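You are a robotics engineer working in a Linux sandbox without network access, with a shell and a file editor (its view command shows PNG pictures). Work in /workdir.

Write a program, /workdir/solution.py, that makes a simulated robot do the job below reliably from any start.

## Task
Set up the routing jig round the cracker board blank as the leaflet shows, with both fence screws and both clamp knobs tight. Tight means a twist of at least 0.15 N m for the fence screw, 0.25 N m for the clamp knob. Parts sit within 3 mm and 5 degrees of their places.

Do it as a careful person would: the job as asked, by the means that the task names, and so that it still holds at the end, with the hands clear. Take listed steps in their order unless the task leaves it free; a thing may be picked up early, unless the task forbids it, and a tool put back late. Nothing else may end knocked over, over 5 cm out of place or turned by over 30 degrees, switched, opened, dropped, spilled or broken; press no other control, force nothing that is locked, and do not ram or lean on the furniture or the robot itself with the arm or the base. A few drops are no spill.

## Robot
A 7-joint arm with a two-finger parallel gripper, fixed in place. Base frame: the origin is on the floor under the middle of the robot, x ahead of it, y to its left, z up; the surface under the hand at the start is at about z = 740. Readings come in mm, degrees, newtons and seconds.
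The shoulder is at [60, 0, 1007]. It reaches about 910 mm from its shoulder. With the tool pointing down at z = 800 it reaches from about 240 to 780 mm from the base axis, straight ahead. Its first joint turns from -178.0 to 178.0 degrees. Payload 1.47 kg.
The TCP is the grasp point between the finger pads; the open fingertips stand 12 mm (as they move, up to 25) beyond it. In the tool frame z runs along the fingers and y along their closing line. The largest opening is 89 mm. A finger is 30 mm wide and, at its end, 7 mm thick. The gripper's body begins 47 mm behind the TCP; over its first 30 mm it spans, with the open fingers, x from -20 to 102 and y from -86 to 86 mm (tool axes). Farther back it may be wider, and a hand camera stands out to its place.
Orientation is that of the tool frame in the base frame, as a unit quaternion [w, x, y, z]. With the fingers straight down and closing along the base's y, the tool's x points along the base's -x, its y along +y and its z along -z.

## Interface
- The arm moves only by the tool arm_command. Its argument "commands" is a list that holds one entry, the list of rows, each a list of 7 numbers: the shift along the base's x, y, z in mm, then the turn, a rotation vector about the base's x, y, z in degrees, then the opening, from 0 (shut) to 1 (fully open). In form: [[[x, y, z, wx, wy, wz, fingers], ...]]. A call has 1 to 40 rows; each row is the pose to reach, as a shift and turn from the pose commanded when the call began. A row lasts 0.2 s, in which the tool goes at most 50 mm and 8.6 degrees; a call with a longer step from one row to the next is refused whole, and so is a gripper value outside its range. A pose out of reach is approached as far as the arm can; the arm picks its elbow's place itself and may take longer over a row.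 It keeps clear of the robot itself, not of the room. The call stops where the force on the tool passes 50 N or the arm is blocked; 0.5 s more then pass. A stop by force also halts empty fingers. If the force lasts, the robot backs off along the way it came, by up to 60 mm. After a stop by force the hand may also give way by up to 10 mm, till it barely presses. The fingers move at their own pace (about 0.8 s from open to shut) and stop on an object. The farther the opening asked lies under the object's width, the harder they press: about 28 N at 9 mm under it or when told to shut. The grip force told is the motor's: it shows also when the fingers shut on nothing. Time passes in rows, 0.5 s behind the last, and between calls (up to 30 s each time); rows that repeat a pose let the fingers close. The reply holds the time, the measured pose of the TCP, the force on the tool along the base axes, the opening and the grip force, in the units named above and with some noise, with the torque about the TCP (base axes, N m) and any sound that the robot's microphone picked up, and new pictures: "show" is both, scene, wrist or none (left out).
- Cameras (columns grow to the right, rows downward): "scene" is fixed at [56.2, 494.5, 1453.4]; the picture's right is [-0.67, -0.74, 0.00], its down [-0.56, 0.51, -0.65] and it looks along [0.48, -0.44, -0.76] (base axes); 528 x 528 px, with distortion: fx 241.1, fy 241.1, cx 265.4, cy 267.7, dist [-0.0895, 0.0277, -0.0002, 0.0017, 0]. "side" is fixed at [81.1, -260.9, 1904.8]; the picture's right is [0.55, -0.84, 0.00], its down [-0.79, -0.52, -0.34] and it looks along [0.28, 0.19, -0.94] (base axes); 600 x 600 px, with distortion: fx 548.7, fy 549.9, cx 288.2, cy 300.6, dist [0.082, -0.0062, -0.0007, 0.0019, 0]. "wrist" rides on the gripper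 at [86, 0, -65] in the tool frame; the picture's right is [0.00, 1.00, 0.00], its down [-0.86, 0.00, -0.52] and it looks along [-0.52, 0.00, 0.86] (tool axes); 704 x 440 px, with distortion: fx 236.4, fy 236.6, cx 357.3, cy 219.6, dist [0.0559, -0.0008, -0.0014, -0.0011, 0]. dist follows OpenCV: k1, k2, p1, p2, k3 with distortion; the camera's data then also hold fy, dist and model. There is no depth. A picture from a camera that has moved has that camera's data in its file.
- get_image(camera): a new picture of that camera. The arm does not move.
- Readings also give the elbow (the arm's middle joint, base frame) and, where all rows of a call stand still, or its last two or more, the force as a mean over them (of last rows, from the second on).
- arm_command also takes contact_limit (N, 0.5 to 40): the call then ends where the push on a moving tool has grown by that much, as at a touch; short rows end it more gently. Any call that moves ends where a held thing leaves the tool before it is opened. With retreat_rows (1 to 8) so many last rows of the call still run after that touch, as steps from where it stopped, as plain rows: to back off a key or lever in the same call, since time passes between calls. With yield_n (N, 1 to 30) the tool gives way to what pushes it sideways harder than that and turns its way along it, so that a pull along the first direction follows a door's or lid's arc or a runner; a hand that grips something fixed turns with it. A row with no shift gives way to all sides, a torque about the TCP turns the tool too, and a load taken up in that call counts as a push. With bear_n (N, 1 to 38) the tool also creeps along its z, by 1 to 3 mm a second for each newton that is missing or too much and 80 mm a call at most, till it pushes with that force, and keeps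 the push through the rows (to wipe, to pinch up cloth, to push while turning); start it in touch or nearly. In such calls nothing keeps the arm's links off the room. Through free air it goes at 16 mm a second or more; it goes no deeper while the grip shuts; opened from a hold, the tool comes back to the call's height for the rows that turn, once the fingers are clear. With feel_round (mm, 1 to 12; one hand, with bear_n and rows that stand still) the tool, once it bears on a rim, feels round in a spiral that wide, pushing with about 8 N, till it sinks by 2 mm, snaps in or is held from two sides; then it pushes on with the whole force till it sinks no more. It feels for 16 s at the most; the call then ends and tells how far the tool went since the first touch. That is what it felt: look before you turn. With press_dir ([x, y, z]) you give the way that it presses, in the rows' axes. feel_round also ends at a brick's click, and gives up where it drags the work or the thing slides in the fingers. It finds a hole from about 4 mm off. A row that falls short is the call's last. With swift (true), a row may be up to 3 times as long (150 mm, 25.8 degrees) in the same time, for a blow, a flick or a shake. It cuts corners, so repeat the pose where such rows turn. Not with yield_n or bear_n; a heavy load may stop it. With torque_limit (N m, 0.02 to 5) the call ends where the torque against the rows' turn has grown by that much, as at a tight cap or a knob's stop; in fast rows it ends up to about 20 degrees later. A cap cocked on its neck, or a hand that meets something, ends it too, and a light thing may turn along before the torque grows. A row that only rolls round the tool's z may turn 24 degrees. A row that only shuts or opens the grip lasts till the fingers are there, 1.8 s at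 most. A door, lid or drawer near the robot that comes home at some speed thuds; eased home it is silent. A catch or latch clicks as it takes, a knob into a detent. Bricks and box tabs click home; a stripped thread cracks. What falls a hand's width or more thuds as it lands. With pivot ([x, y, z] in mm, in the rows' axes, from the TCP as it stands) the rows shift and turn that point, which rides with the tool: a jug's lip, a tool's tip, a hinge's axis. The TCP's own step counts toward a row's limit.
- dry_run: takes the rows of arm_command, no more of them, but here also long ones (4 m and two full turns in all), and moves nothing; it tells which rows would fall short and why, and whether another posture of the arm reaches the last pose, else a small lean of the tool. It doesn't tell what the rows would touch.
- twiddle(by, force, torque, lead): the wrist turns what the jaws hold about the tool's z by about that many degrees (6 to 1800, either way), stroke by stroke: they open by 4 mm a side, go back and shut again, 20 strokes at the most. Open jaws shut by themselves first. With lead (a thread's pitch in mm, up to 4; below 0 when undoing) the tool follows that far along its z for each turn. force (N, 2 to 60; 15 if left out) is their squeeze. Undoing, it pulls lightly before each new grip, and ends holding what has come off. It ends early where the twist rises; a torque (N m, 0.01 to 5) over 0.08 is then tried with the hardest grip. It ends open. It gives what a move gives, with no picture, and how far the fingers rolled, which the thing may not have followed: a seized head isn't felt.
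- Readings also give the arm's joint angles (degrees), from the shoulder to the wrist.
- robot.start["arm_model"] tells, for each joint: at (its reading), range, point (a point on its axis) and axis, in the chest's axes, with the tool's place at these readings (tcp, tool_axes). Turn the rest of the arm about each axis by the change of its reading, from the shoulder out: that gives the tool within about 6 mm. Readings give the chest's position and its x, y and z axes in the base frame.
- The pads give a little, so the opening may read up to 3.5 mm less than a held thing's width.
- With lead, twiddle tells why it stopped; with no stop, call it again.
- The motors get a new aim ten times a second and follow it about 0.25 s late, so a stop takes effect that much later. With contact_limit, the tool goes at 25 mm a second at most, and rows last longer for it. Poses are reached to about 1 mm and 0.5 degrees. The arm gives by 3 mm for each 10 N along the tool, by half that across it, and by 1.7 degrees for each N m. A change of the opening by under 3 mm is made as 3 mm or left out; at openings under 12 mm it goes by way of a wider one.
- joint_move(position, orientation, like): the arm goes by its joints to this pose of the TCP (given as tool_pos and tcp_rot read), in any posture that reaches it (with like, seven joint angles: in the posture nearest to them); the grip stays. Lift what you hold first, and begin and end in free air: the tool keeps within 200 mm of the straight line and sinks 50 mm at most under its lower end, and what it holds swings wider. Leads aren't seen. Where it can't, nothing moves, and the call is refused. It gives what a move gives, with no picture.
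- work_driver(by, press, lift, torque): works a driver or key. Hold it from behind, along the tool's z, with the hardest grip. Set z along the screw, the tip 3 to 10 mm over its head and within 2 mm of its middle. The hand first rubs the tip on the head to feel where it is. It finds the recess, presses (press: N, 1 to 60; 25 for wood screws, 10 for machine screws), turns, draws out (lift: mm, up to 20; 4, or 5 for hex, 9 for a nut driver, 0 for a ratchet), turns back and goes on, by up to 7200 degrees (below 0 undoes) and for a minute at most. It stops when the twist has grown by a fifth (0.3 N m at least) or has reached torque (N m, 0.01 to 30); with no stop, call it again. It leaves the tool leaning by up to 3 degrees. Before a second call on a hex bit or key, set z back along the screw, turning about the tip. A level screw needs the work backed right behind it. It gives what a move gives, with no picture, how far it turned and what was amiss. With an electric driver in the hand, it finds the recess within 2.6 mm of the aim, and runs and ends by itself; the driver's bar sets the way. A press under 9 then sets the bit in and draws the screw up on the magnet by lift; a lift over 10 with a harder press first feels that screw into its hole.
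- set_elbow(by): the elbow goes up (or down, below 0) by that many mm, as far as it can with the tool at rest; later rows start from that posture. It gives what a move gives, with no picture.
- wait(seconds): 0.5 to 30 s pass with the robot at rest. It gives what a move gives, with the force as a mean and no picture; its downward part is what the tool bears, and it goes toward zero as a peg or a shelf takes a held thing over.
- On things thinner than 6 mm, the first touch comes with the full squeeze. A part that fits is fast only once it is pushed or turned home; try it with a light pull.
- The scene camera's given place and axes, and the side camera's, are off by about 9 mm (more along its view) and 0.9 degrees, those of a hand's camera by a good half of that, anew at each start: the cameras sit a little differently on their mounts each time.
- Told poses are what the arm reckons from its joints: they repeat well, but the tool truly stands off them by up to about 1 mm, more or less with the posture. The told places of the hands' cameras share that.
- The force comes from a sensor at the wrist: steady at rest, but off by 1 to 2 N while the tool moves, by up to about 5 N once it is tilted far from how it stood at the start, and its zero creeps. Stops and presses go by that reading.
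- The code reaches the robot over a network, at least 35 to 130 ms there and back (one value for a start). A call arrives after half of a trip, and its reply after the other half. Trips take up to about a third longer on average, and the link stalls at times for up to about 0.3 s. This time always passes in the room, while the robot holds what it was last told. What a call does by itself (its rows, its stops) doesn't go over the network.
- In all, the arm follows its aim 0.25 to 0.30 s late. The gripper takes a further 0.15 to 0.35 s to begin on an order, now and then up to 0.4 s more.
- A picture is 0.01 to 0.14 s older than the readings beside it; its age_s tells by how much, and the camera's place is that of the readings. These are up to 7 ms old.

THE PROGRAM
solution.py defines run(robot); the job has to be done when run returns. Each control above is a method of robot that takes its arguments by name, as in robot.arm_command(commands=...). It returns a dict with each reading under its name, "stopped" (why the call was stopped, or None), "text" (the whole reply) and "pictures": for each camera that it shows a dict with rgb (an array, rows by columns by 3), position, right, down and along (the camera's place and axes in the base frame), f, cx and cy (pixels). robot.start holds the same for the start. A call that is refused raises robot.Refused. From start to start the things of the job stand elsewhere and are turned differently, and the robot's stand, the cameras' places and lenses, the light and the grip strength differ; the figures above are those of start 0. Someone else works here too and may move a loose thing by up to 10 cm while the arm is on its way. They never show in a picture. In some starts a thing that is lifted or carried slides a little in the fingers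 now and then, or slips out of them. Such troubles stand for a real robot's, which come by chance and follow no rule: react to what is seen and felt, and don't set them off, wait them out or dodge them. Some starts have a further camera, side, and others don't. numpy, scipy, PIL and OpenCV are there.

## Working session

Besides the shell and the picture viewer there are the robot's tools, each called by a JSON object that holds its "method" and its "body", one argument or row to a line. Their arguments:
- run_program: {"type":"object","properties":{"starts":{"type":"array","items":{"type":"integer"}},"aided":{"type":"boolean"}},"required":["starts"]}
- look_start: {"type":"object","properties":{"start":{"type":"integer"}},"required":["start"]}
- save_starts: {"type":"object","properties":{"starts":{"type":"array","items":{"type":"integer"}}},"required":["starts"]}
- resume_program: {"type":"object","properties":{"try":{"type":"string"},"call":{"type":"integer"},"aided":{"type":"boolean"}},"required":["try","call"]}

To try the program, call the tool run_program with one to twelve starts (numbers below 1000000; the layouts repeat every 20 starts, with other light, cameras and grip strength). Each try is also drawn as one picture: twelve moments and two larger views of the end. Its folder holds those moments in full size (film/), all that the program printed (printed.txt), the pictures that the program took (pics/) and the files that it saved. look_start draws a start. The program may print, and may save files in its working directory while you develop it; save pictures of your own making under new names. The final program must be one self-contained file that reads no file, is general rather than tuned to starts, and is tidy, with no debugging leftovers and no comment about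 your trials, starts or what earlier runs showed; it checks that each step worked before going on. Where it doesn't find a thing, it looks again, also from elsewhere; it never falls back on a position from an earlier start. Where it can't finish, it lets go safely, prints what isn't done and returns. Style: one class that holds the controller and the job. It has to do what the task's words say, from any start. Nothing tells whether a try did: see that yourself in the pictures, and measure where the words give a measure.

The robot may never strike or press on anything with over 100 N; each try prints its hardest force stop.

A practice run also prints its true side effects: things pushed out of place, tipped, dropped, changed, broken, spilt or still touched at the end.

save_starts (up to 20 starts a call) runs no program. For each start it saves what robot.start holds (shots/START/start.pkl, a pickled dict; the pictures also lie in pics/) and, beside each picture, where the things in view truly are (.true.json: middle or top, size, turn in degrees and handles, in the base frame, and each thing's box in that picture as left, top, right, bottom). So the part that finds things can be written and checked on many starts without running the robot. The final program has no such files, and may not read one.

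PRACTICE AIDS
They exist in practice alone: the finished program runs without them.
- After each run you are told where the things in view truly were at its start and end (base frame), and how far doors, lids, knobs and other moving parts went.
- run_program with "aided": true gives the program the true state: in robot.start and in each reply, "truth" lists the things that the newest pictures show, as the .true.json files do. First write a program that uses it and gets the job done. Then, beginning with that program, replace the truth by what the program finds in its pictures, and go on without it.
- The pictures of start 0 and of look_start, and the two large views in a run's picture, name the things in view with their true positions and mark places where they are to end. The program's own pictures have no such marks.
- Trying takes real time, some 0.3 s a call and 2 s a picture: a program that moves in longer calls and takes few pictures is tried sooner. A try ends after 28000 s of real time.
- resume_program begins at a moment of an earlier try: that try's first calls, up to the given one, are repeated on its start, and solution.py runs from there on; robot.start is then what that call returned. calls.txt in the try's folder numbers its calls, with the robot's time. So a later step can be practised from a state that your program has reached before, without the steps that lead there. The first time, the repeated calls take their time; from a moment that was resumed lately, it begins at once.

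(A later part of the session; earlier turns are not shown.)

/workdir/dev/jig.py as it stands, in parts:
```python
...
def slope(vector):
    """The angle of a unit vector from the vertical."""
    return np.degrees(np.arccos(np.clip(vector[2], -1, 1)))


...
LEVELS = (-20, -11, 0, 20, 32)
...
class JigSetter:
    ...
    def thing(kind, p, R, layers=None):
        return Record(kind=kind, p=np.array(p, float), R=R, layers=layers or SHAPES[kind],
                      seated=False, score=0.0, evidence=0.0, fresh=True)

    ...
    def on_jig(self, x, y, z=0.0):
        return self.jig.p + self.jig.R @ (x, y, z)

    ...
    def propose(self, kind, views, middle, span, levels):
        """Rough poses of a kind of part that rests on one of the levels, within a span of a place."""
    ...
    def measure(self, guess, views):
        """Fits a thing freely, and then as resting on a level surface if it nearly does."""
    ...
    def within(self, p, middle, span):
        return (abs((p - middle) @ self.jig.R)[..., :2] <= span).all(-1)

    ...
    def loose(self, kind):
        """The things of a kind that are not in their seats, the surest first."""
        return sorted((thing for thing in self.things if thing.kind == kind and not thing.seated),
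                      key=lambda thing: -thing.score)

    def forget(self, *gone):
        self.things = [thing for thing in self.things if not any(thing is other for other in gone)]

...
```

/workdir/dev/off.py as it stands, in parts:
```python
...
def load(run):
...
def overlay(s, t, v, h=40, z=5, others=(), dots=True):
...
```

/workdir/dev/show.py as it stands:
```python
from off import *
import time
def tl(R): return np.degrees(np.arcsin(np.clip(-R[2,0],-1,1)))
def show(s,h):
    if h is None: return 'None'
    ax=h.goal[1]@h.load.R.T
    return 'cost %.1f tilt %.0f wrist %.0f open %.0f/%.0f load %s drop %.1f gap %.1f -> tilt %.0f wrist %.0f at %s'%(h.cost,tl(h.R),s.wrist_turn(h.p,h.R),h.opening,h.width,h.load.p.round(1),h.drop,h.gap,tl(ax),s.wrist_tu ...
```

View /workdir/pics/a.png

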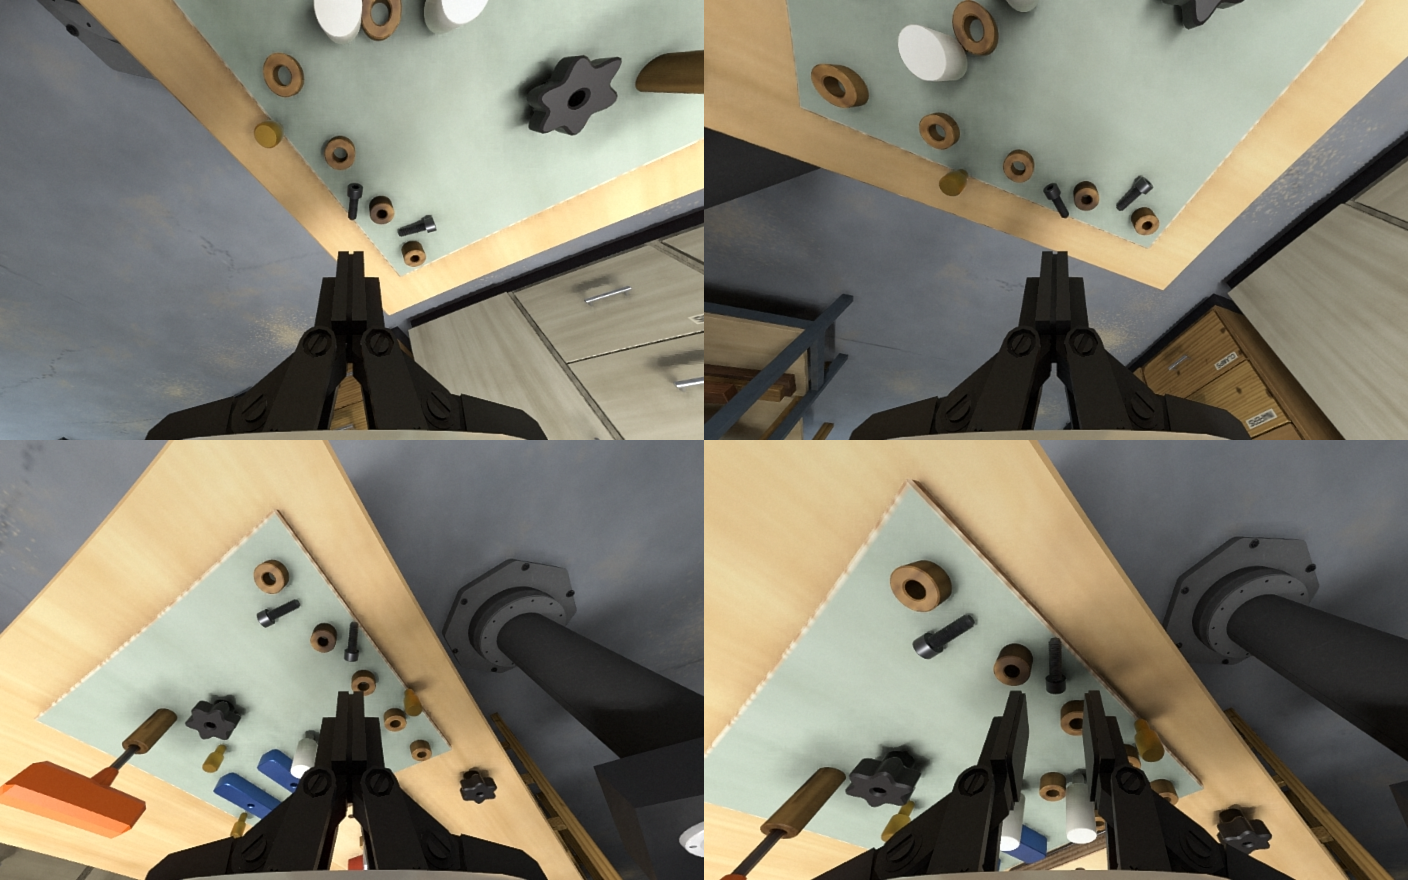

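```bash
cd /workdir; sed -n '/    def prepare/,/    def view_pose/p;/    def tint_map/,/    def grips/p' dev/jig.py
```

```text
    def prepare(self, view):
        """Adds the colour maps to a view, and the mask of what the fingers leave open."""
        rgb = view.rgb.astype(np.float32)
        logs = np.log(cv2.GaussianBlur(rgb, (0, 0), 0.7) + 6)
        red, blue = (logs[..., i] - logs[..., 1] - cast for i, cast in zip((0, 2), self.cast.tolist()))

        def near(r, b, zero, one):
            return ramp(np.hypot(red - r, blue - b), zero, one)

        def spread(image):
            small = cv2.resize(image, None, fx=0.25, fy=0.25, interpolation=cv2.INTER_AREA)
            return cv2.resize(cv2.GaussianBlur(small, (0, 0), 7), image.shape[::-1])

        green, wood = near(-0.18, 0.14, 0.08, 0.04), near(0.05, -0.07, 0.15, 0.09)
        grey, greyish = near(-0.12, 0.22, 0.24, 0.14), near(-0.12, 0.22, 0.38, 0.28)
        ground = np.maximum(green, wood) + 1e-3
        light = logs[..., 1] - spread(logs[..., 1] * ground) / spread(ground)
        gleam = ramp(light, 0.1, 0.25) * ramp(blue + 2 * red, -0.15, -0.25) * ramp(blue, 0.12, 0.05)
        tints = {
            "green": green,
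            "paper": grey,
            "dark": np.maximum(grey * ramp(light, -0.3, -0.55), greyish * ramp(light, -0.5, -0.8)),
            "white": grey * ramp(light, -0.4, -0.2) * ramp(red, -0.24, -0.19)
            * np.maximum(ramp(red + blue, -0.01, 0.05), ramp(light, 0.12, 0.25)),
            "blue": ramp(blue - red, 0.45, 0.62),
            "red": ramp(red + 0.6 * blue, 0.42, 0.52),
            "brass": np.maximum(ramp(blue + 1.2 * red, -0.15, -0.3), gleam) * ramp(red, 0.45, 0.35),
            "beech": near(0.23, -0.1, 0.13, 0.07),
            "ply": wood * ramp(light, -0.3, -0.1),
            "brown": near(0.17, -0.2, 0.25, 0.15) * ramp(light, -0.05, -0.25),
            "orange": ramp(red, 0.16, 0.26) * ramp(blue + 0.7 * red, 0.32, 0.2)
            * np.maximum(ramp(light, -0.9, -0.6), ramp(red - blue, 0.7, 1.0)),
        }
        view.tints = {name: np.uint8(255 * tint + 0.5) for name, tint in tints.items()}
        view.smooth = np.uint16(64 * cv2.GaussianBlur(rgb, (0, 0), 0.6))
        mask = np.zeros(view.rgb.shape[:2], np.uint8)
        mask[1:-25, 1:-1] = 1
        for box in self.finger_boxes(view.width):
            corners = self.project(view, view.p + np.array(list(itertools.product(*box))) @ view.R.T)
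            cv2.fillConvexPoly(mask, cv2.convexHull(corners.round().astype(np.int32)), 0)
        view.open = cv2.erode(mask, np.ones((5, 5)))

    def view_pose(self, target, yaw, tilt, distance, raised=0.0):
    def tint_map(self, views, tint, grid):
        """How much of a colour the views agree on at each point of a grid."""
        total = weight = 0
        for view in views:
            pixels = self.project(view, grid)
            share = sample(view.open, pixels) * ramp(np.linalg.norm(grid - view.eye, axis=-1), 650, 350)
            total, weight = total + share * sample(view.tints[tint], pixels) / 255, weight + share
        return (total / np.maximum(weight, 1)).astype(np.float32)

    def stencils(self, kind, tilt, cell):
        """For each yaw of a resting part: its turn, and a filter that answers to its footprint."""
        if ("stencils", kind, tilt) not in self.cache:
            look, found = LOOKS[kind], []
            period = 360 if tilt % 180 else look.period or look.step
            for yaw in np.arange(0, period, look.step):
                R = turn("z", yaw) @ tipped(kind, tilt)
                cells = (self.solid(kind) @ R[:2].T / cell).round().astype(int)
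                half = abs(cells).max(0) + 4
                mask = np.zeros(2 * half[::-1] + 1, np.float32)
                mask[cells[:, 1] + half[1], cells[:, 0] + half[0]] = 1
                ring = cv2.dilate(mask, cv2.getStructuringElement(cv2.MORPH_ELLIPSE, (7, 7))) - mask
                found.append((R, mask / mask.sum() - 0.8 * ring / ring.sum()))
            self.cache["stencils", kind, tilt] = found
        return self.cache["stencils", kind, tilt]

    def patches(self, kind, views, grid, cell):
        """The map of a part's colour on a grid, less the areas that are much too large for the part."""
        tint = self.tint_map(views, LOOKS[kind].tint, grid)
        side = 2 * int(2 * SHAPES[kind][0][2][3] / cell) + 1
        return tint if is_long(kind) else cv2.morphologyEx(tint, cv2.MORPH_TOPHAT, np.ones((side, side)))

    def footing(self, grid, level):
        """Where on a grid something is known that a part could rest on at a level."""
        points = grid[::4, ::4] + (self.jig.p[2] + level + 5) * UP
        large = self.floors + self.loose("template")
        gaps = [self.distance(thing, points) for thing in large + self.things]
        possible = (np.min(gaps, 0) < 18) & (np.min(gaps[:len(large)], 0) > -3)
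        return cv2.resize(np.float32(possible), grid.shape[1::-1])

    def propose(self, kind, views, middle, span, levels):
        """Rough poses of a kind of part that rests on one of the levels, within a span of a place."""
        length = SHAPES[kind][0][2][2]
        cell, rim = (3.0 if length > 30 else 1.5), max(length, 25) + 12
        grid = self.plane(middle * (1, 1, 0), self.jig.R, span[0] + rim, span[1] + rim, cell)
        maps, guesses, footings = {}, [], {level: self.footing(grid, level) for level in levels}
        for tilt in LOOKS[kind].rests:
            stencils = self.stencils(kind, tilt, cell)
            lift = self.underside(kind, stencils[0][0])
            bulk = stencils[0][0][2, 2] * np.mean(SHAPES[kind][0][:2])
            best, choice = np.zeros(grid.shape[:2]), np.zeros(grid.shape[:2] + (2,))
            for level in {"key": LEVELS[1:3], "socket": LEVELS[1:2]}.get(kind, levels) if tilt == 0 else levels:
                height = 3 * round((self.jig.p[2] + level + lift + bulk) / 3)
                if height not in maps:
                    maps[height] = self.patches(kind, views, grid + height * UP, cell)
                for index, (_, stencil) in enumerate(stencils if maps[height].max() > 0.3 else []):
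                    answer = cv2.filter2D(maps[height], -1, stencil, borderType=cv2.BORDER_CONSTANT) * footings[level]
                    choice[answer > best] = index, self.jig.p[2] + level + lift
                    best = np.maximum(best, answer)
            peaks = np.argwhere((best == ndimage.maximum_filter(best, 7)) & (best > 0.22)
                                & self.within(grid, middle, span))
            spare = 10 if kind == "screw" else 2  # narrow shadows answer like screws
            for row, column in peaks[np.argsort(-best[tuple(peaks.T)])][:2 * LOOKS[kind].count + spare]:
                index, height = choice[row, column]
                guesses.append(self.thing(kind, grid[row, column] + height * UP, self.jig.R @ stencils[int(index)][0]))
        if LOOKS[kind].period == 360:
            guesses += [self.thing(kind, guess.p, turn("z", 180) @ guess.R) for guess in guesses]
        return guesses

    def visible_edges(self, part, view, screens):
        """The edge points of a part that a view shows, and which of them are its silhouette."""
        edges = self.edges(part.kind)
        points = part.p + edges[:, :3] @ part.R.T
        sight = view.eye - points
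        sight /= np.linalg.norm(sight, axis=1, keepdims=True)
        first, second = (((edges[:, i:i + 3] @ part.R.T) * sight).sum(1) > 0 for i in (6, 9))
        silhouette = first != second
        keep = np.nonzero(silhouette | (first & (edges[:, 12] > 0)))[0]
        keep = keep[sample(view.open, self.project(view, points[keep])[None])[0] > 0]
        rays = points[keep, None] + sight[keep, None] * np.geomspace(1, 110, 60 if part.kind == "key" else 18)[:, None]
        clear = np.ones(len(keep), bool)
        for thing in [part] + screens if len(keep) else []:
            clear &= self.distance(thing, rays).min(1) > -0.25
        return edges[keep[clear]], silhouette[keep[clear]]

    def in_line(self, thing, view, points):
        """Which points a view shows on a small thing or just beside it."""
        sight = (points - view.eye) / np.linalg.norm(points - view.eye, axis=1, keepdims=True)
        depths = (sight @ (thing.p - view.eye))[:, None] + np.arange(-24, 25, 3)
        return self.distance(thing, view.eye + sight[:, None] * depths[..., None]).min(1) < 2

    def probe_edges(self, part, view, edges, silhouette, reach, twins):
        """Seeks each edge point's edge in the picture, within about reach; not on twins of the same colour."""
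        points = part.p + edges[:, :3] @ part.R.T
        pixel = np.linalg.norm(view.eye - points, axis=1) / view.f[0]
        across = np.cross(view.eye - points, edges[:, 3:6] @ part.R.T)
        outward = (across * ((edges[:, 6:9] + edges[:, 9:12]) @ part.R.T)).sum(1)
        across *= (np.where(outward < 0, -1, 1) / (np.linalg.norm(across, axis=1) + 1e-9))[:, None]
        half = int(2 * reach / pixel.mean()) + 7
        steps = np.arange(-half, half + 1) / 2
        start = self.project(view, points)
        stride = self.project(view, points + across * pixel[:, None]) - start
        lines = start[:, None] + stride[:, None] * steps[:, None]
        colour = sample(view.smooth, lines, cv2.INTER_CUBIC) / 64
        tint = sample(view.tints[LOOKS[part.kind].tint], lines) / 255
        strength = np.linalg.norm(colour[:, 4:-2] - colour[:, 2:-4], axis=2) / (colour[:, 3:-3].mean(2) + 60)
        outer = silhouette & (edges[:, 13] == 0)
        merit = np.sqrt(strength) * np.where(outer[:, None], np.clip(0.4 + tint[:, :-6] - tint[:, 6:], 0.05, 1), 0.5)
        merit *= np.exp(-0.5 * (steps[3:-3] * pixel[:, None] / reach) ** 2)
        peak = (strength[:, 1:-1] >= strength[:, :-2]) & (strength[:, 1:-1] > strength[:, 2:])
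        row, best = np.arange(len(points)), (merit[:, 1:-1] * peak).argmax(1)
        a, b, c = (strength[row, best + i] for i in range(3))
        offset = steps[best + 4] + 0.25 * np.clip((a - c) / np.minimum(a - 2 * b + c, -1e-6), -1, 1)
        trust = ramp(b, 0.015, 0.06) * peak[row, best]
        for twin in twins:
            trust *= ~self.in_line(twin, view, points)
        inside, outside = (colour[row, best + 4 + i].max(1) + 10 for i in (-3, 3))
        darker = ramp(np.log(outside / inside), 0.1, 0.4)
        return points, across, offset * pixel, trust, pixel, tint[:, half - 5], darker, silhouette

    def refine(self, guess, views, reaches=(5, 4, 3, 2, 1.5, 1.2), slack=(8, 8, 8, 12, 12, 12), frame=None):
        """Fits a part's edges to the views; slack is how far it may shift and turn in a frame."""
        part = self.thing(guess.kind, guess.p, guess.R)
        extent = SHAPES[part.kind][0][2][2] + 70
        screens = [thing for thing in self.things + self.floors
                   if thing is not guess and self.distance(thing, part.p) < extent]
        twins = [thing for thing in screens if thing.kind != part.kind and thing.kind in LOOKS
                 and LOOKS[thing.kind].tint == LOOKS[part.kind].tint]
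        axes = np.kron(np.eye(2), np.eye(3) if frame is None else frame)
        stiffness = axes @ np.diag(1 / np.r_[slack[:3], np.radians(slack[3:])] ** 2) @ axes.T
        for index, reach in enumerate(reaches):
            if index % 2 == 0:
                seen = [(view, *self.visible_edges(part, view, screens)) for view in views]
                seen = [entry for entry in seen if entry[2].sum() > 8]
            if not seen:
                return part
            found = zip(*(self.probe_edges(part, *entry, reach, twins) for entry in seen))
            points, across, offset, trust, pixel, tint, darker, silhouette = map(np.concatenate, found)
            lever = np.c_[across, np.cross(points - part.p, across)]
            drift = np.r_[part.p - guess.p, np.radians(rotvec(part.R @ guess.R.T))]
            step = np.zeros(6)
            for _ in range(4):
                weight = trust / pixel ** 2 / (1 + ((offset - lever @ step) / (0.35 * reach)) ** 2)
                step = np.linalg.solve(lever.T @ (lever * weight[:, None]) + stiffness,
                                       lever.T @ (weight * offset) - stiffness @ drift)
            part.p, part.R = part.p + step[:3], Rotation.from_rotvec(step[3:]).as_matrix() @ part.R
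        agreement = trust * np.exp(-((offset - lever @ step) / (0.4 + 0.6 * pixel)) ** 2)
        outline = part.p + self.edges(part.kind)[::5, :3] @ part.R.T
        sunk = -min(self.distance(floor, outline).min() for floor in self.floors)
        afloat = min(self.distance(thing, outline).min() for thing in self.floors + screens)
        shown = ramp(silhouette.sum() / min(len(views), 3), 5, 25) * min(len(seen) / min(len(views), 2), 1)
        plausible = shown * ramp(sunk, 9, 5) * ramp(afloat, 22, 15)
        if part.kind == "screw" and is_lying(part):  # a narrow shadow looks much the same, but its edges are soft
            plausible *= ramp(darker[silhouette].mean(), 0.3, 0.75)
        coloured = min(tint[silhouette].mean() * (1.6 if part.kind == "key" else 1), 1)  # its shaft is bare
        part.score = agreement[silhouette].mean() * np.sqrt(coloured) * plausible
        part.evidence = (agreement - 0.5).sum()
        return part

    @staticmethod
    def at_rest(part):
        """The nearest turn in which a part can rest on level ground."""
        tilt, hinge = slope(part.R[:, 2]), np.cross(UP, part.R[:, 2]) + 1e-9
        rest = min(LOOKS[part.kind].rests, key=lambda angle: abs(angle - tilt))
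        return rotation((rest - tilt) * hinge / np.linalg.norm(hinge)) @ part.R

    def tumbled_keys(self, views, middle):
        """Rough poses of a hex key that lies anyhow near a place: first its handle, then its shaft."""
        layer = self.plane(np.r_[middle[:2], self.jig.p[2]], np.eye(3), 66, 66, 3)
        grid = np.vstack([layer + height * UP for height in range(LEVELS[0], 100, 3)])
        body = grid[self.tint_map(views, "orange", grid) > 0.75]
        if len(body) < 200:
            return []
        centre = body.mean(0)
        R = Rotation.align_vectors(np.linalg.svd(body - centre, full_matrices=False)[2][0], (1, 0, 0))[0]
        turns = np.array([R.as_matrix() @ turn("yx", (pitch, roll))
                          for roll in range(0, 360, 3) for pitch in range(-12, 13, 3)])
        shafts = centre - turns[:, None, :, 2] * np.arange(15, KEY_LENGTH, 2)[:, None]
        steel = sum(self.tint_map(views, tint, shafts[:, 4:]).mean(1) for tint in ("dark", "white"))
        votes = steel + self.tint_map(views, "orange", shafts[:, :3]).mean(1)
        votes = (votes * (shafts[:, -1, 2] > self.jig.p[2] + LEVELS[0] - 5)).reshape(120, -1)
        peaks = np.flatnonzero(votes == ndimage.maximum_filter(votes, 17, mode="wrap"))
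        return [self.thing("key", centre, turns[i]) for i in peaks[np.argsort(-votes.ravel()[peaks])[:3]]]

    def second_guesses(self, fit, views):
        """Other poses for a thing that may be propped up, or lie another way round than it was fitted."""
        if fit.kind == "key" and fit.score < 0.8:
            return self.tumbled_keys(views, fit.p)
        if not (is_lying(fit) and 0.3 < fit.score < 0.66):
            return []
        hinge = np.cross(UP, fit.R[:, 2]) / np.linalg.norm(fit.R[:2, 2])
        return [self.thing(fit.kind, fit.p + 2 * UP, rotation(pitch * hinge) @ fit.R)
                for pitch in (25, -25, 155, 180, 205)]

    def right_way_up(self, fit, views):
        """A standing peg or post with its shank at that end of its head for which more edges speak."""
        if fit.kind not in ("peg", "post") or abs(fit.R[2, 2]) < 0.9 or fit.score < DOUBTFUL:
            return fit
        middle = fit.p + sum(SHAPES[fit.kind][0][:2]) * fit.R[:, 2]
        flipped = self.refine(self.thing(fit.kind, middle, fit.R @ DOWNWARD), views)
        return max(fit, flipped, key=lambda one: one.evidence - 3 * one.R[2, 2] if one.score > 0 else -np.inf)

    def measure(self, guess, views):
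        """Fits a thing freely, and then as resting on a level surface if it nearly does."""
        free = self.right_way_up(self.refine(guess, views), views)
        others = [self.refine(other, views) for other in self.second_guesses(free, views)]
        free = max([free] + others, key=lambda fit: fit.score)
        R = self.at_rest(free)
        play = 2.3 if is_long(free.kind) else 6 if free.kind == "key" else 16
        if free.score < DOUBTFUL or angle_between(R, free.R) > play:
            return free
        p = free.p + (free.R - R)[:, 2] * np.mean(SHAPES[free.kind][0][:2])  # its head is seen best, and stays
        rise = min(self.jig.p[2] + np.array(LEVELS) + self.underside(free.kind, R) - p[2], key=abs)
        level = abs(rise) < 4
        rested = self.refine(self.thing(free.kind, p + level * rise * UP, R), views, (2, 1.5, 1.2),
                             (8, 8, 0.02 if level else 8, 0.02, 0.02, 12))
        return rested if rested.score > (0.75 if level else 0.9) * free.score else free

    def overlaps(self, part, other):
        if part.kind == other.kind and np.linalg.norm(part.p - other.p) < 14:
            return True
        points = part.p + self.solid(part.kind)[::11] @ part.R.T
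        return (self.distance(other, points) < (-1 if other.kind in LOOKS else -3)).mean() > 0.12

    @staticmethod
    def merit(thing):
        """Which of two overlapping fits is believed: a knob's lobes look like screws, a board's grain like much."""
        return thing.score + 0.4 * ((thing.kind == "knob" or is_long(thing.kind)) and thing.score > 0.35)

    def within(self, p, middle, span):
        return (abs((p - middle) @ self.jig.R)[..., :2] <= span).all(-1)

    def over_base(self, p):
        return self.within(p, self.jig.p, SHAPES["base"][0][2][2:4])

    def scan(self, views, middle, span, kinds):
        """Brings what is known of the loose things within a span of a place up to date."""
        seated = [thing.kind for thing in self.things if thing.seated]
        levels = LEVELS[:3 + ("fence" in seated) + ("template" in seated)]
        for kind in kinds:
            count = LOOKS[kind].count - seated.count(kind)
            if count == 0:
                continue
            old = [thing for thing in self.loose(kind) if self.within(thing.p, middle, span)]
            self.forget(*old)
            fits = [self.measure(guess, views) for guess in old + self.propose(kind, views, middle, span, levels)]
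            for thing in old:
                thing.score, thing.fresh = min(0.85 * thing.score, SURE), False
            for fit in sorted(fits + old, key=lambda fit: -fit.score):
                if (fit.score < DOUBTFUL or not self.within(fit.p, self.jig.p, TABLE_SPAN)
                        or sum(thing.score > fit.score and self.within(thing.p, middle, span)
                               for thing in self.loose(kind)) >= count):
                    continue
                rivals = [thing for thing in self.things + self.floors if self.overlaps(fit, thing)]
                if all(rival.kind in LOOKS and not rival.seated and self.merit(rival) < self.merit(fit)
                       for rival in rivals):
                    self.forget(*rivals)
                    self.things.append(fit)
            self.forget(*(thing for thing in self.loose(kind)[count:]
                          if thing.score < SURE or self.within(thing.p, middle, span)))
        board = self.jig.p[2] + LEVELS[1]
        for key in self.loose("key")[:1]:
            upright = slope(key.R[:, 2]) < 15 and abs(key.p[2] - KEY_LENGTH - board) < 8
            if upright and key.fresh and self.homes is None and not self.over_base(key.p):
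                self.forget(*self.loose("key holder"))
                self.things.append(self.thing("key holder", np.r_[key.p[:2], board], self.at_rest(key)))

    def loose(self, kind):
        """The things of a kind that are not in their seats, the surest first."""
        return sorted((thing for thing in self.things if thing.kind == kind and not thing.seated),
                      key=lambda thing: -thing.score)

    def forget(self, *gone):
        self.things = [thing for thing in self.things if not any(thing is other for other in gone)]

    def table_views(self, places, distances):
        views = []
        for x, y in places:
            target = self.on_jig(x, y, -10)
            out = bearing(target - self.shoulder)
            for distance, tilt, yaw in itertools.product(distances, (-20, -35, -50, 0), (0, 60, -60)):
                pose = self.view_pose(target, out + yaw, tilt, distance)
                if self.room(pose.p, pose.R, 0, self.things) > 14 and self.fly(pose.p, pose.R):
                    views.append(self.snap())
                    break
        return views

    def survey(self, views):
        """Finds the leaflet, the parts boards and all that lies on the table."""
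        feet = self.propose("leaflet foot", views, self.on_jig(0, 215), (150, 100), [-20])
        feet = [foot for foot in feet if abs(wrap(bearing(foot.R[:, 0]) - bearing(self.jig.R[:, 0]), 180)) < 25]
        foot = feet[0] if feet else self.thing("leaflet foot", self.on_jig(0, 145, -20), self.jig.R)
        facing = foot.R * np.sign(foot.R[:, 1] @ self.jig.R[:, 1]) ** np.array([1, 1, 0])
        self.things.append(self.thing("leaflet", foot.p - 12 * facing[:, 1], facing @ turn("x", -27)))
        places = [(230, -150), (460, -130), (460, 30), (280, 30), (-250, -130), (-470, -100), (-420, 70)]
        views = views + self.table_views(places, (335,))
        for side in (-1, 1):
            grid = self.plane(self.on_jig(side * 410, 20, -11), self.jig.R, 190, 260, 2)
            green = np.uint8(self.tint_map(views, "green", grid) > 0.6)
            green = cv2.morphologyEx(green, cv2.MORPH_OPEN, np.ones((4, 4)))
            if green.sum() > 500:
                middle, size, yaw = cv2.minAreaRect(grid[green > 0][:, :2].astype(np.float32))
                self.floors.append(self.thing("board", (*middle, self.jig.p[2]), turn("z", yaw),
                                              [(-40, -11, slab(size[0] + 8, size[1] + 8))]))
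        self.scan(views, self.on_jig(0, 10), (600, 250), SCANNED)

    def search_table(self, kind, closely):
        """Looks the whole table over again for a part that is missing."""
        self.grip(0)
        xs, ys = (range(-480, 481, 160), (-170, -40, 110)) if closely else ((-440, -150, 150, 440), (-130, 60))
        places = [(x, y) for i, x in enumerate(xs) for y in ys[::1 - 2 * (i % 2)]]
        views = self.table_views(places, (260, 330) if closely else (330, 380))
        self.scan(views, self.on_jig(0, 30), (600, 270), SCANNED if not closely else [kind])

    def inspect(self, part):
        """Measures a part closely where it is thought to be; None if it is not seen there."""
        small = not is_long(part.kind)
        views = self.look_at(part.p, 3, not small, part)
        if len(views) < 2:
            return None
        crowded = small and not self.over_base(part.p)
        neighbours = [kind for kind in SCANNED if not is_long(kind)]
        self.scan(views, part.p, (70, 70), neighbours if crowded else [part.kind])
        found = [thing for thing in self.loose(part.kind)
                 if thing.fresh and thing.score >= SURE and np.linalg.norm(thing.p - part.p) < 30]
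        if found:
            return min(found, key=lambda thing: np.linalg.norm(thing.p - part.p))
        self.forget(part)
        self.scan(views, part.p, (160, 160), [part.kind])
        return None

    def find(self, kind, near=None, avoid=()):
        """A loose part of a kind, measured closely; the one nearest to a place if that is given."""
        def tried(thing):
            return sum(np.linalg.norm(thing.p - p) < 12 for other, p in self.dead_ends if other == kind)

        def rank(thing):
            return (any(np.linalg.norm(thing.p - p) < 12 for p in avoid), tried(thing), thing.score < SURE,
                    np.linalg.norm(thing.p - (self.jig.p if near is None else near)))

        for search in range(4):
            if search:
                self.forget(*self.loose(kind))
                self.search_table(kind, closely=search > 1)
                self.dead_ends = [entry for entry in self.dead_ends if entry[0] != kind]
            for _ in range(5):
                sighting = min((thing for thing in self.loose(kind) if tried(thing) < 2), key=rank, default=None)
                if sighting is None:
                    break
                part = self.inspect(sighting)
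                if part is not None:
                    return part
                self.dead_ends.append((kind, sighting.p))
        raise Stuck(f"no loose {kind} was found")

    # ------------------------------------------------------------------ planning a move

    def grips(self, part, to_seat):
```

```bash
cd /workdir/dev; cat > o82.py <<'E'
from show import *
s,V,D=load('027_start515')
J=lambda p:(s.jig.R.T@(p-s.jig.p)).round(1)
n,m,sp,k,st=D['scans'][2]; s.things,s.floors=pickle.loads(st)
print('before',[(J(t.p).tolist(),round(t.score,2)) for t in s.loose('socket')])
vs=[V[i] for i in n]
s.forget(*[t for t in s.loose('socket') if s.within(t.p,m,sp)])
G=s.propose('socket',vs,m,sp,LEVELS[:3])
for g in G:
    f=s.measure(g,vs); print(J(g.p),J(f.p),round(f.score,2),round(slope(f.R[:,2])))
g=s.thing('socket',s.on_jig(455,-160,-4.5),np.eye(3))
f=s.measure(g,vs); print('direct',J(f.p),f.score)
ims=[]
for t in (f,s.measure(s.thing('socket',s.on_jig(515,-160,-4.5),np.eye(3)),vs),s.measure(s.thing('socket',s.on_jig(395,-160,-4.5),np.eye(3)),vs)):
    ims.append(np.hstack([overlay(s,t,v,28,5) for v in vs]+[overlay(s,t,vs[0],28,5,dots=False)]))
cv2.imwrite('/workdir/pics/a.png',np.vstack(ims)[...,::-1])
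# socket census in all runs
import glob
for r in sorted(glob.glob('/workdir/runs/02[67]_*')):
    D=pickle.load(open(r+'/log.pkl','rb')); jg=D['jig']
    th=pickle.loads(D['scans'][1][4])[0]
    print(r[-12:],sorted(tuple((jg.R.T@(t.p-jg.p))[:2].round().astype(int).tolist()) for t in th if t.kind=='socket'))
E
python3 o82.py
```

```text
before [([394.8, -159.8, -4.5], np.float64(0.84)), ([274.7, -160.0, -4.5], np.float64(0.79)), ([279.9, -92.8, -4.5], np.float64(0.79)), ([334.8, -159.8, -4.5], np.float64(0.74)), ([344.7, -92.6, -4.5], np.float64(0.73)), ([514.9, -160.7, -4.5], np.float64(0.66)), ([475.0, 34.8, -0.3], np.float64(0.61))]
[ 395.5 -160.8   -4.5] [ 395.3 -159.7   -4.5] 0.72 0
[ 455.5 -159.3   -4.5] [ 456.  -160.4   -4.5] 0.39 0
direct [ 456.  -160.4   -4.5] 0.39082777921654127
026_start400 [(275, -160), (280, -93), (334, -160), (344, -93), (455, -161), (475, 34), (515, -161)]
026_start401 [(275, -160), (280, -93), (335, -160), (345, -93), (395, -160), (456, -160), (516, -161)]
026_start405 [(-253, -160), (289, -162), (292, -95), (349, -160), (409, -158), (469, -157), (530, -156)]
026_start407 [(275, -144), (281, -77), (336, -144), (346, -77), (395, -145), (456, -146), (516, -146)]
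026_start409 [(275, -160), (280, -93), (335, -160), (345, -93), (395, -160), (456, -160), (516, -161)]
026_start411 [(275, -160), (280, -93), (335, -160), (345, -93), (395, -160), (455, -161), (515, -161)]
026_start412 [(276, -160), (280, -93), (335, -160), (345, -93), (395, -160), (456, -161), (516, -161)]
026_start414 [(275, -160), (279, -93), (335, -160), (345, -93), (394, -160), (455, -161), (514, -161)]
026_start416 [(287, -162), (292, -95), (347, -162), (357, -94), (407, -162), (467, -162), (527, -163)]
026_start417 [(275, -160), (280, -93), (336, -159), (346, -92), (395, -159), (456, -159), (516, -160)]
026_start418 [(286, -139), (297, -73), (345, -144), (361, -78), (405, -149), (465, -155), (525, -160)]
026_start419 [(274, -160), (334, -160), (344, -94), (395, -161), (455, -161), (515, -162)]
027_start500 [(275, -160), (280, -93), (335, -160), (345, -93), (455, -161), (475, 35), (515, -161)]
027_start502 [(275, -160), (280, -93), (335, -160), (345, -93), (395, -160), (455, -161), (515, -161)]
027_start503 [(277, -151), (283, -84), (337, -152), (348, -85), (397, -153), (480, 40), (517, -156)]
027_start504 [(291, -163), (293, -95), (351, -160), (358, -92), (411, -157), (471, -155), (531, -153)]
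027_start505 [(289, -162), (293, -95), (350, -160), (410, -159), (471, -158), (485, 37), (530, -157)]
027_start506 [(275, -160), (280, -92), (335, -160), (345, -92), (394, -160), (455, -160), (515, -160)]
027_start508 [(275, -160), (280, -93), (335, -160), (345, -93), (395, -160), (455, -160), (515, -161)]
027_start509 [(275, -160), (280, -93), (335, -159), (345, -92), (395, -159), (475, 35), (515, -161)]
027_start510 [(275, -160), (280, -92), (335, -160), (345, -92), (395, -159), (455, -160), (516, -160)]
027_start512 [(275, -160), (280, -93), (335, -160), (345, -93), (395, -160), (455, -160), (515, -161)]
027_start513 [(275, -160), (280, -93), (334, -159), (344, -93), (394, -159), (454, -160), (514, -161)]
027_start515 [(275, -160), (280, -93), (335, -160), (345, -93), (395, -160), (475, 35), (515, -161)]
```

View /workdir/pics/a.png

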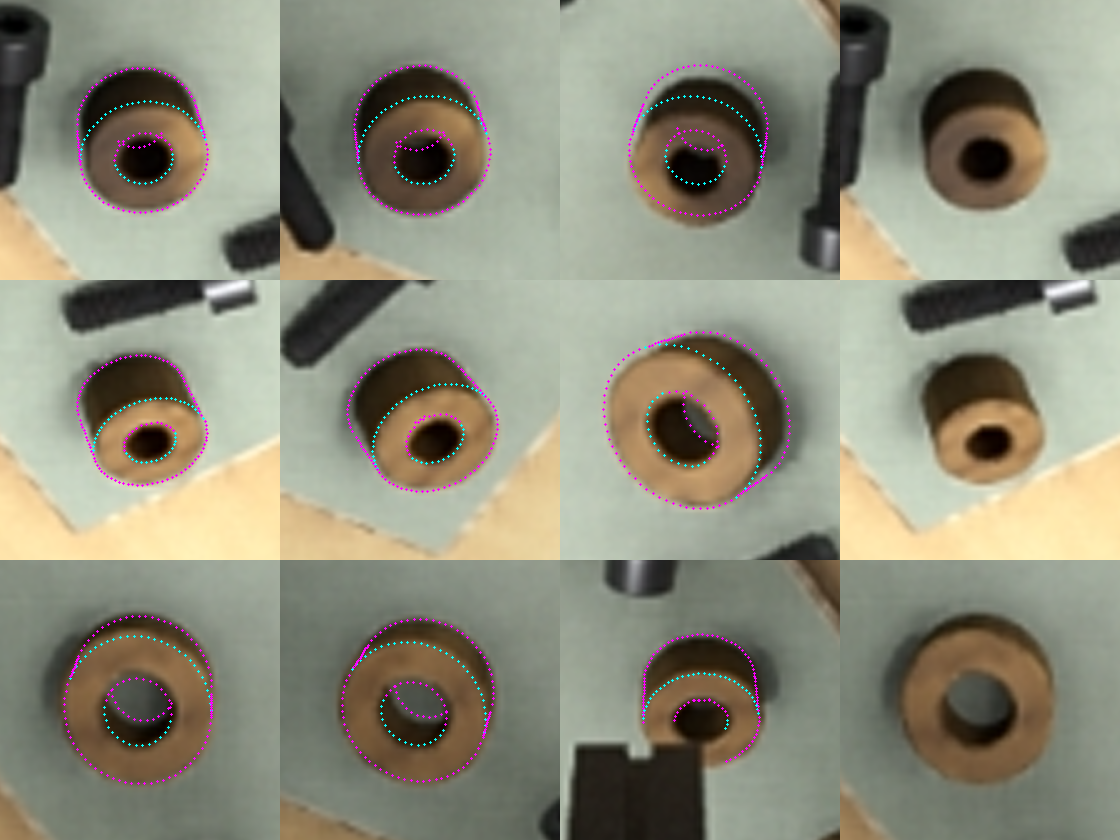

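```bash
cd /workdir; grep -n -B5 -A4 "passed its limit" runs/023_start108/ev.txt | cut -c1-220; grep -h "take cost" runs/02[3-7]_*/ev.txt | grep "/7 " | cut -c1-150 | head -40
```

```text
11-#107 217s  inspect 3 screw 0.68 [ 509.9 -181.8   -5.4] t83 y179.9 err [-1.3 -0.7  0.2] t82
12-#107 217s   take cost 11.4 tilt -0 wr -63 open 14/7 load [-18.   -0.   20.5] drop 0.0 gap 1.4 -> tilt -0 wr -57 [  0. -55.   6.]
13-#117 253s   gripped 6.4 off [-0.6  0.1 -1.6] F [-0.1 -0.2  3.3]
14-#132 284s  inspect 4 screw 0.60 [ -0.2 -53.9   5.6] t83 y149.4 err [ 0.1 -0.7  0.2] t83
15-#132 284s   take cost 16.9 tilt -50 wr -61 open 29/13 load [-2.9 -0.  32.1] drop 9.0 gap 1.0 -> tilt 33 wr -52 [45. 57. 16.]
16:#145 306s    STOP stopped in row 2: the force on the tool passed its limit at 50 N (the readings are from after the stop); the commanded pose is now the measured one [1.1 0.5 0.6]
17-#145 306s   gripped 12.9 off [-0.4  1.3 -0.8] F [1.1 0.5 0.6]
18-#165 334s   insert True [-0.2 -0.2 16.3][-0 -0 0] [-0.2 -0.2 16.3][-0 0 0] [-0.4 0.3 8.4][0 0 -0]
19-#172 347s  seen_at 1 screw 0.46 [44.2 57.1 14.9] t3 y-164.6 err [ 0.  -0.2 -1.6] t0 miss [-0.8  0.1 -1.1]
20-#231 451s   spin True 0.01 [-241 w12.9>12.9 T0.01] 0.00 [-300 w12.4>12.9 T-0.01] 0.01 [-301 w12.9>12.9 T-0.01] 0.01 [-300 w12.9>12.9 T-0.01] 0.01 [-300 w12.9>12.9 T0.07] 0.01 [-300 w12.9>12.9 T0.19]
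#91 182s   take cost 8.2 tilt -0 wr -27 open 23/7 load [-6. -0. 22.] drop 0.0 gap 2.9 -> tilt -0 wr -22 [-80. -55.   6.]
#107 217s   take cost 11.4 tilt -0 wr -63 open 14/7 load [-18.   -0.   20.5] drop 0.0 gap 1.4 -> tilt -0 wr -57 [  0. -55.   6.]
#93 186s   take cost 9.0 tilt -0 wr -27 open 23/7 load [-6.9  0.  21.4] drop 0.0 gap 2.3 -> tilt -0 wr -38 [-80. -55.   6.]
#239 455s   take cost 27.5 tilt -30 wr 78 open 23/7 load [-20.9   0.   19.7] drop 0.0 gap 0.9 -> tilt -2 wr 37 [  0. -55.   6.]
#101 209s   take cost 11.1 tilt -0 wr -63 open 14/7 load [-16.9  -0.   20.7] drop 0.0 gap 1.5 -> tilt -0 wr -53 [  0. -55.   6.]
#101 197s   take cost 8.9 tilt -0 wr -27 open 23/7 load [-6.9  0.  21.4] drop 0.0 gap 2.3 -> tilt -0 wr -36 [-80. -55.   6.]
#240 466s   take cost 27.6 tilt -30 wr 78 open 23/7 load [-20.9   0.   19.6] drop 0.0 gap 1.0 -> tilt -2 wr 45 [ -0. -55.   6.]
#103 200s   take cost 10.7 tilt -0 wr -64 open 14/7 load [-16.9   0.   20.7] drop 0.0 gap 1.5 -> tilt -0 wr -54 [ -0. -55.   6.]
#391 754s   take cost 33.8 tilt -30 wr 27 open 18/7 load [-15.2  -0.   19.4] drop 0.0 gap 1.0 -> tilt -30 wr 49 [ -0. -55.   6.]
#99 186s   take cost 20.2 tilt -0 wr 51 open 23/7 load [-8.9 -0.  21.4] drop 0.0 gap 2.3 -> tilt 0 wr 43 [ -0. -55.   6.]
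#110 197s   take cost 14.6 tilt 10 wr 12 open 23/7 load [-5.   0.  23.8] drop 0.0 gap 1.1 -> tilt 10 wr -45 [-80. -55.   6.]
#88 192s   take cost 10.1 tilt -0 wr 1 open 23/7 load [ 6.9  0.  21.4] drop 0.0 gap 2.3 -> tilt 0 wr 6 [ -0. -55.   6.]
#100 197s   take cost 11.0 tilt -0 wr 25 open 14/7 load [ 8.9  0.  21.4] drop 0.0 gap 2.3 -> tilt 0 wr 7 [ -0. -55.   6.]
#344 611s   take cost 33.5 tilt -30 wr 28 open 23/7 load [-15.2  -0.   19.4] drop 0.0 gap 1.0 -> tilt -30 wr 41 [ -0. -55.   6.]
#102 187s   take cost 20.1 tilt -0 wr 51 open 23/7 load [-8.9  0.  21.4] drop 0.0 gap 2.3 -> tilt 0 wr 45 [ -0. -55.   6.]
#90 192s   take cost 9.1 tilt -0 wr -27 open 23/7 load [-6.9  0.  21.4] drop 0.0 gap 2.3 -> tilt -0 wr -38 [  0. -55.   6.]
#317 677s   take cost 10.7 tilt 10 wr -82 open 18/7 load [10.9  0.  24. ] drop 0.0 gap 1.0 -> tilt -16 wr -80 [  0. -55.  10.]
#93 197s   take cost 7.1 tilt -0 wr -61 open 23/7 load [-8.9  0.  21.4] drop 0.0 gap 2.3 -> tilt -0 wr -59 [  0. -55.   6.]
#109 253s   take cost 8.1 tilt -0 wr 119 open 23/7 load [ 8.9  0.  21.4] drop 0.0 gap 2.3 -> tilt 0 wr 7 [  0. -55.   6.]
#101 204s   take cost 12.3 tilt -0 wr -63 open 14/7 load [-16.9   0.   20.7] drop 0.0 gap 1.5 -> tilt -0 wr -55 [ -0. -55.   6.]
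#161 421s   take cost 7.2 tilt -0 wr -65 open 23/7 load [-8.9 -0.  21.4] drop 0.0 gap 2.3 -> tilt -0 wr -52 [ -0. -55.   6.]
#172 463s   take cost 8.0 tilt -0 wr 115 open 23/7 load [ 8.9 -0.  21.4] drop 0.0 gap 2.3 -> tilt 0 wr 22 [ -0. -55.   6.]
#250 711s   take cost 11.2 tilt -0 wr -65 open 23/7 load [-8.9  0.  21.4] drop 0.0 gap 2.3 -> tilt -0 wr -65 [ -0. -55.   6.]
```

```bash
cd /workdir; sed -n 75,125p runs/027_start502/ev.txt | cut -c1-210; grep -n "" runs/027_start502/calls.txt | sed -n 360,385p
```

```text
#517 1075s   gripped 76.0 off [-0.   0.3  0. ] F [-0.4  1.1 -0.2]
#531 1105s  inspect 15 key 0.75 [ -0.2 -55.8  10.3] t90 y-59.7 
#531 1105s   take cost 14.8 tilt -55 wr -53 open 92/76 load [-10.   -0.    8.2] drop 0.0 gap 1.1 -> tilt 35 wr -136 [475.  34.  76.]
#545 1133s   gripped 76.0 off [ 0.2  1.9 -0.3] F [-1.3  0.9  4.5]
#546 1135s    STOP stopped in row 8: the held thing left the tool; the commanded pose is now the measured one [-0.2  1.5 -0.2]
#546 1135s   gauge False c [-9.5 -0.   8.9] [0. 0. 0.] tip [0. 0. 0.] []
#546 1135s   carry FAILED [ -2.  -55.1  56.8] [474.8  21.5 131.8] 28.5
#546 1135s   gauge False c [-9.5 -0.   8.9] [0. 0. 0.] tip [0. 0. 0.] []
#546 1135s   carry FAILED [ -2.  -55.1  56.8] [474.8  21.5 131.8] 28.5
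#546 1135s   gauge False c [-9.5 -0.   8.9] [0. 0. 0.] tip [0. 0. 0.] []
#546 1135s   carry FAILED [ -2.  -55.1  56.8] [474.8  21.5 131.8] 28.5
#546 1135s   LOST key [ -2.  -55.1  56.8]
#554 1150s   scan 16 [ -0.5 -54.1   0. ] (200, 200) key:0.80
#561 1163s  inspect 17 key 0.77 [ -1.4 -56.3  10.1] t90 y-57.5 
#561 1163s   take cost 18.7 tilt -55 wr -51 open 92/76 load [-8.   0.  10.4] drop 0.0 gap 0.8 -> tilt 35 wr -136 [475.  34.  76.]
#574 1188s   gripped 76.0 off [-0.4  1.1  0. ] F [-2.4  1.3  7.5]
#575 1191s   gauge False c [-8.4  0.   9.9] [0. 0. 0.] tip [0. 0. 0.] []
#598 1229s   insert True [-0  0.5 31.2][-2 1 0] [-0  0.5 31.2][-2 1 -0] [-0.4 0.4 1.3][-0 1 4]
#611 1245s   walls True ['1.8 [ 0.4  0.9 -0.4]', '0.7 [-1.8  1.4 -1. ]', '1.8 [-0.3  1.4 -0.5]']
#619 1258s  seen_at 5 key 0.98 [475.5  34.1  76.2] t1 y-179.9  miss [ 0.7 -0.2  0.2]
#626 1270s  inspect 18 key 0.88 [475.5  34.5  76. ] t0 y-179.8 
#626 1270s   take cost 9.5 tilt 20 wr 134 open 36/20 load [-2.7 -0.   8.9] drop 0.0 gap 20.0 -> tilt 20 wr 134 [475.  34.  76.]
#637 1291s   gripped 20.1 off [ 0.1 -0.   0. ] F [-0.3  1.3  0.1]
#638 1294s   drive (45, 57, 11) arc 25 tilt 20
#640 1300s   gauge 94 c [-2.6 -0.   8.8] [0.3 0.  0.1] tip [0.4 0.  0. ] []
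#648 1317s    STOP stopped in row 13: the torque grew by the amount asked; the commanded pose is now the measured one [-0.6  2.  -0.4]
#656 1327s   drive True -0.03 [-0.4 0.1 -1.2]>[-0.5 -0.1 -3.7]-43! 0.02 0.23 0.24
#656 1327s   drive (-45, 57, 11) arc 25 tilt 20
#658 1331s   gauge 95 c [-2.3 -0.   8.9] [ 0.1  0.  -0.1] tip [-0.   0.  -0.1] []
#666 1347s    STOP stopped in row 7: the torque grew by the amount asked; the commanded pose is now the measured one [-0.1  1.8 -0.2]
#678 1362s   drive True -0.04 [-0.6 0.5 -1.2]>[-0.5 0.6 -4.7]-19! -0.03 -0.03 0.18 0.22 0.23
#680 1366s   gauge 96 c [-2.2 -0.   8.8] [0.2 0.  0. ] tip [0.3 0.  0. ] []
#703 1404s   insert True [0.3 0.1 31.2][-1 -0 0] [0.3 0.1 31.2][-1 -0 0] [0.4 0.1 -0.1][-0 0 2]
#715 1419s   walls True ['1.1 [-1.5  1.3 -0.2]', '0.5 [ 0.2  2.5 -0.1]', '3.6 [-0.5  1.2  0.3]']
#724 1437s  inspect 19 key 0.86 [474.4  33.6  76. ] t0 y0.0 
#724 1437s == peg [-148.5  -15.     1. ] 2089s real
#731 1452s  inspect 20 peg 0.73 [ 200.6 -158.2   -6. ] t0 y-174.8 
#731 1452s   take cost 3.9 tilt -10 wr -5 open 32/16 load [-1.1  0.  23.9] drop 3.7 gap 10.5 -> tilt -10 wr 79 [-148.  -15.    1.]
#741 1474s   gripped 15.6 off [-0.3  0.4 -0.2] F [-0.5  1.5  0.1]
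#772 1519s   insert True [-0.5 0.3 11.4][-2 -0 3] [-1.1 0.3 8.7][-2 1 0] [-1.1 0.3 8.7][-2 1 0] [-0.9 0.2 3.7][-0 0 0]
#780 1534s  seen_at 6 peg 0.66 [-149.   -15.1    0.4] t5 y-44.6  miss [-0.5 -0.1 -0.6]
#780 1534s == peg [-90.  -55.5   1. ] 2195s real
#787 1547s  inspect 21 peg 0.73 [400.9  83.6   3. ] t0 y-170.6 
#787 1547s   take cost 4.7 tilt -10 wr -44 open 32/16 load [-1.1 -0.  23.9] drop 3.7 gap 10.5 -> tilt -10 wr -34 [-90. -56.   1.]
#801 1570s   gripped 15.6 off [ 0.4 -0.2  0.1] F [-0.3  1.8  0.7]
#825 1605s   insert True [-0.6 0.4 8.9][-0 2 0] [-0.6 0.4 8.9][-1 3 0] [-0.3 0.7 3.5][-1 0 1]
#832 1618s  seen_at 7 peg 0.69 [-90.6 -55.5   0.2] t4 y-121.0  miss [-0.6  0.  -0.8]
#832 1618s == peg [ 90.  -55.5   1. ] 2290s real
#840 1633s  inspect 22 peg 0.60 [ 425.8 -162.     3. ] t0 y-172.9 
#840 1633s   take cost 3.7 tilt -0 wr -29 open 27/16 load [-0.  0. 24.] drop 1.2 gap 13.0 -> tilt -0 wr -13 [ 90. -56.   1.]
#850 1651s   gripped 16.0 off [ 0.5 -0.5  0. ] F [-0.5  1.8  0.4]
360:360 782.0 s arm_command
361:361 783.7 s arm_command
362:362 785.8 s arm_command
363:363 790.9 s arm_command
364:364 792.4 s arm_command
365:365 793.4 s arm_command
366:366 794.6 s arm_command
367:367 795.6 s arm_command
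368:368 796.8 s arm_command
369:369 798.1 s arm_command
370:370 799.2 s arm_command
371:371 800.3 s arm_command
372:372 801.4 s arm_command
373:373 802.5 s arm_command
374:374 804.4 s arm_command
375:375 805.5 s arm_command
376:376 808.6 s arm_command
377:377 809.8 s arm_command
378:378 811.1 s arm_command
379:379 812.0 s arm_command
380:380 813.7 s arm_command
381:381 815.0 s arm_command
382:382 815.9 s arm_command
383:383 817.4 s arm_command
384:384 820.0 s arm_command
385:385 821.7 s arm_command
```

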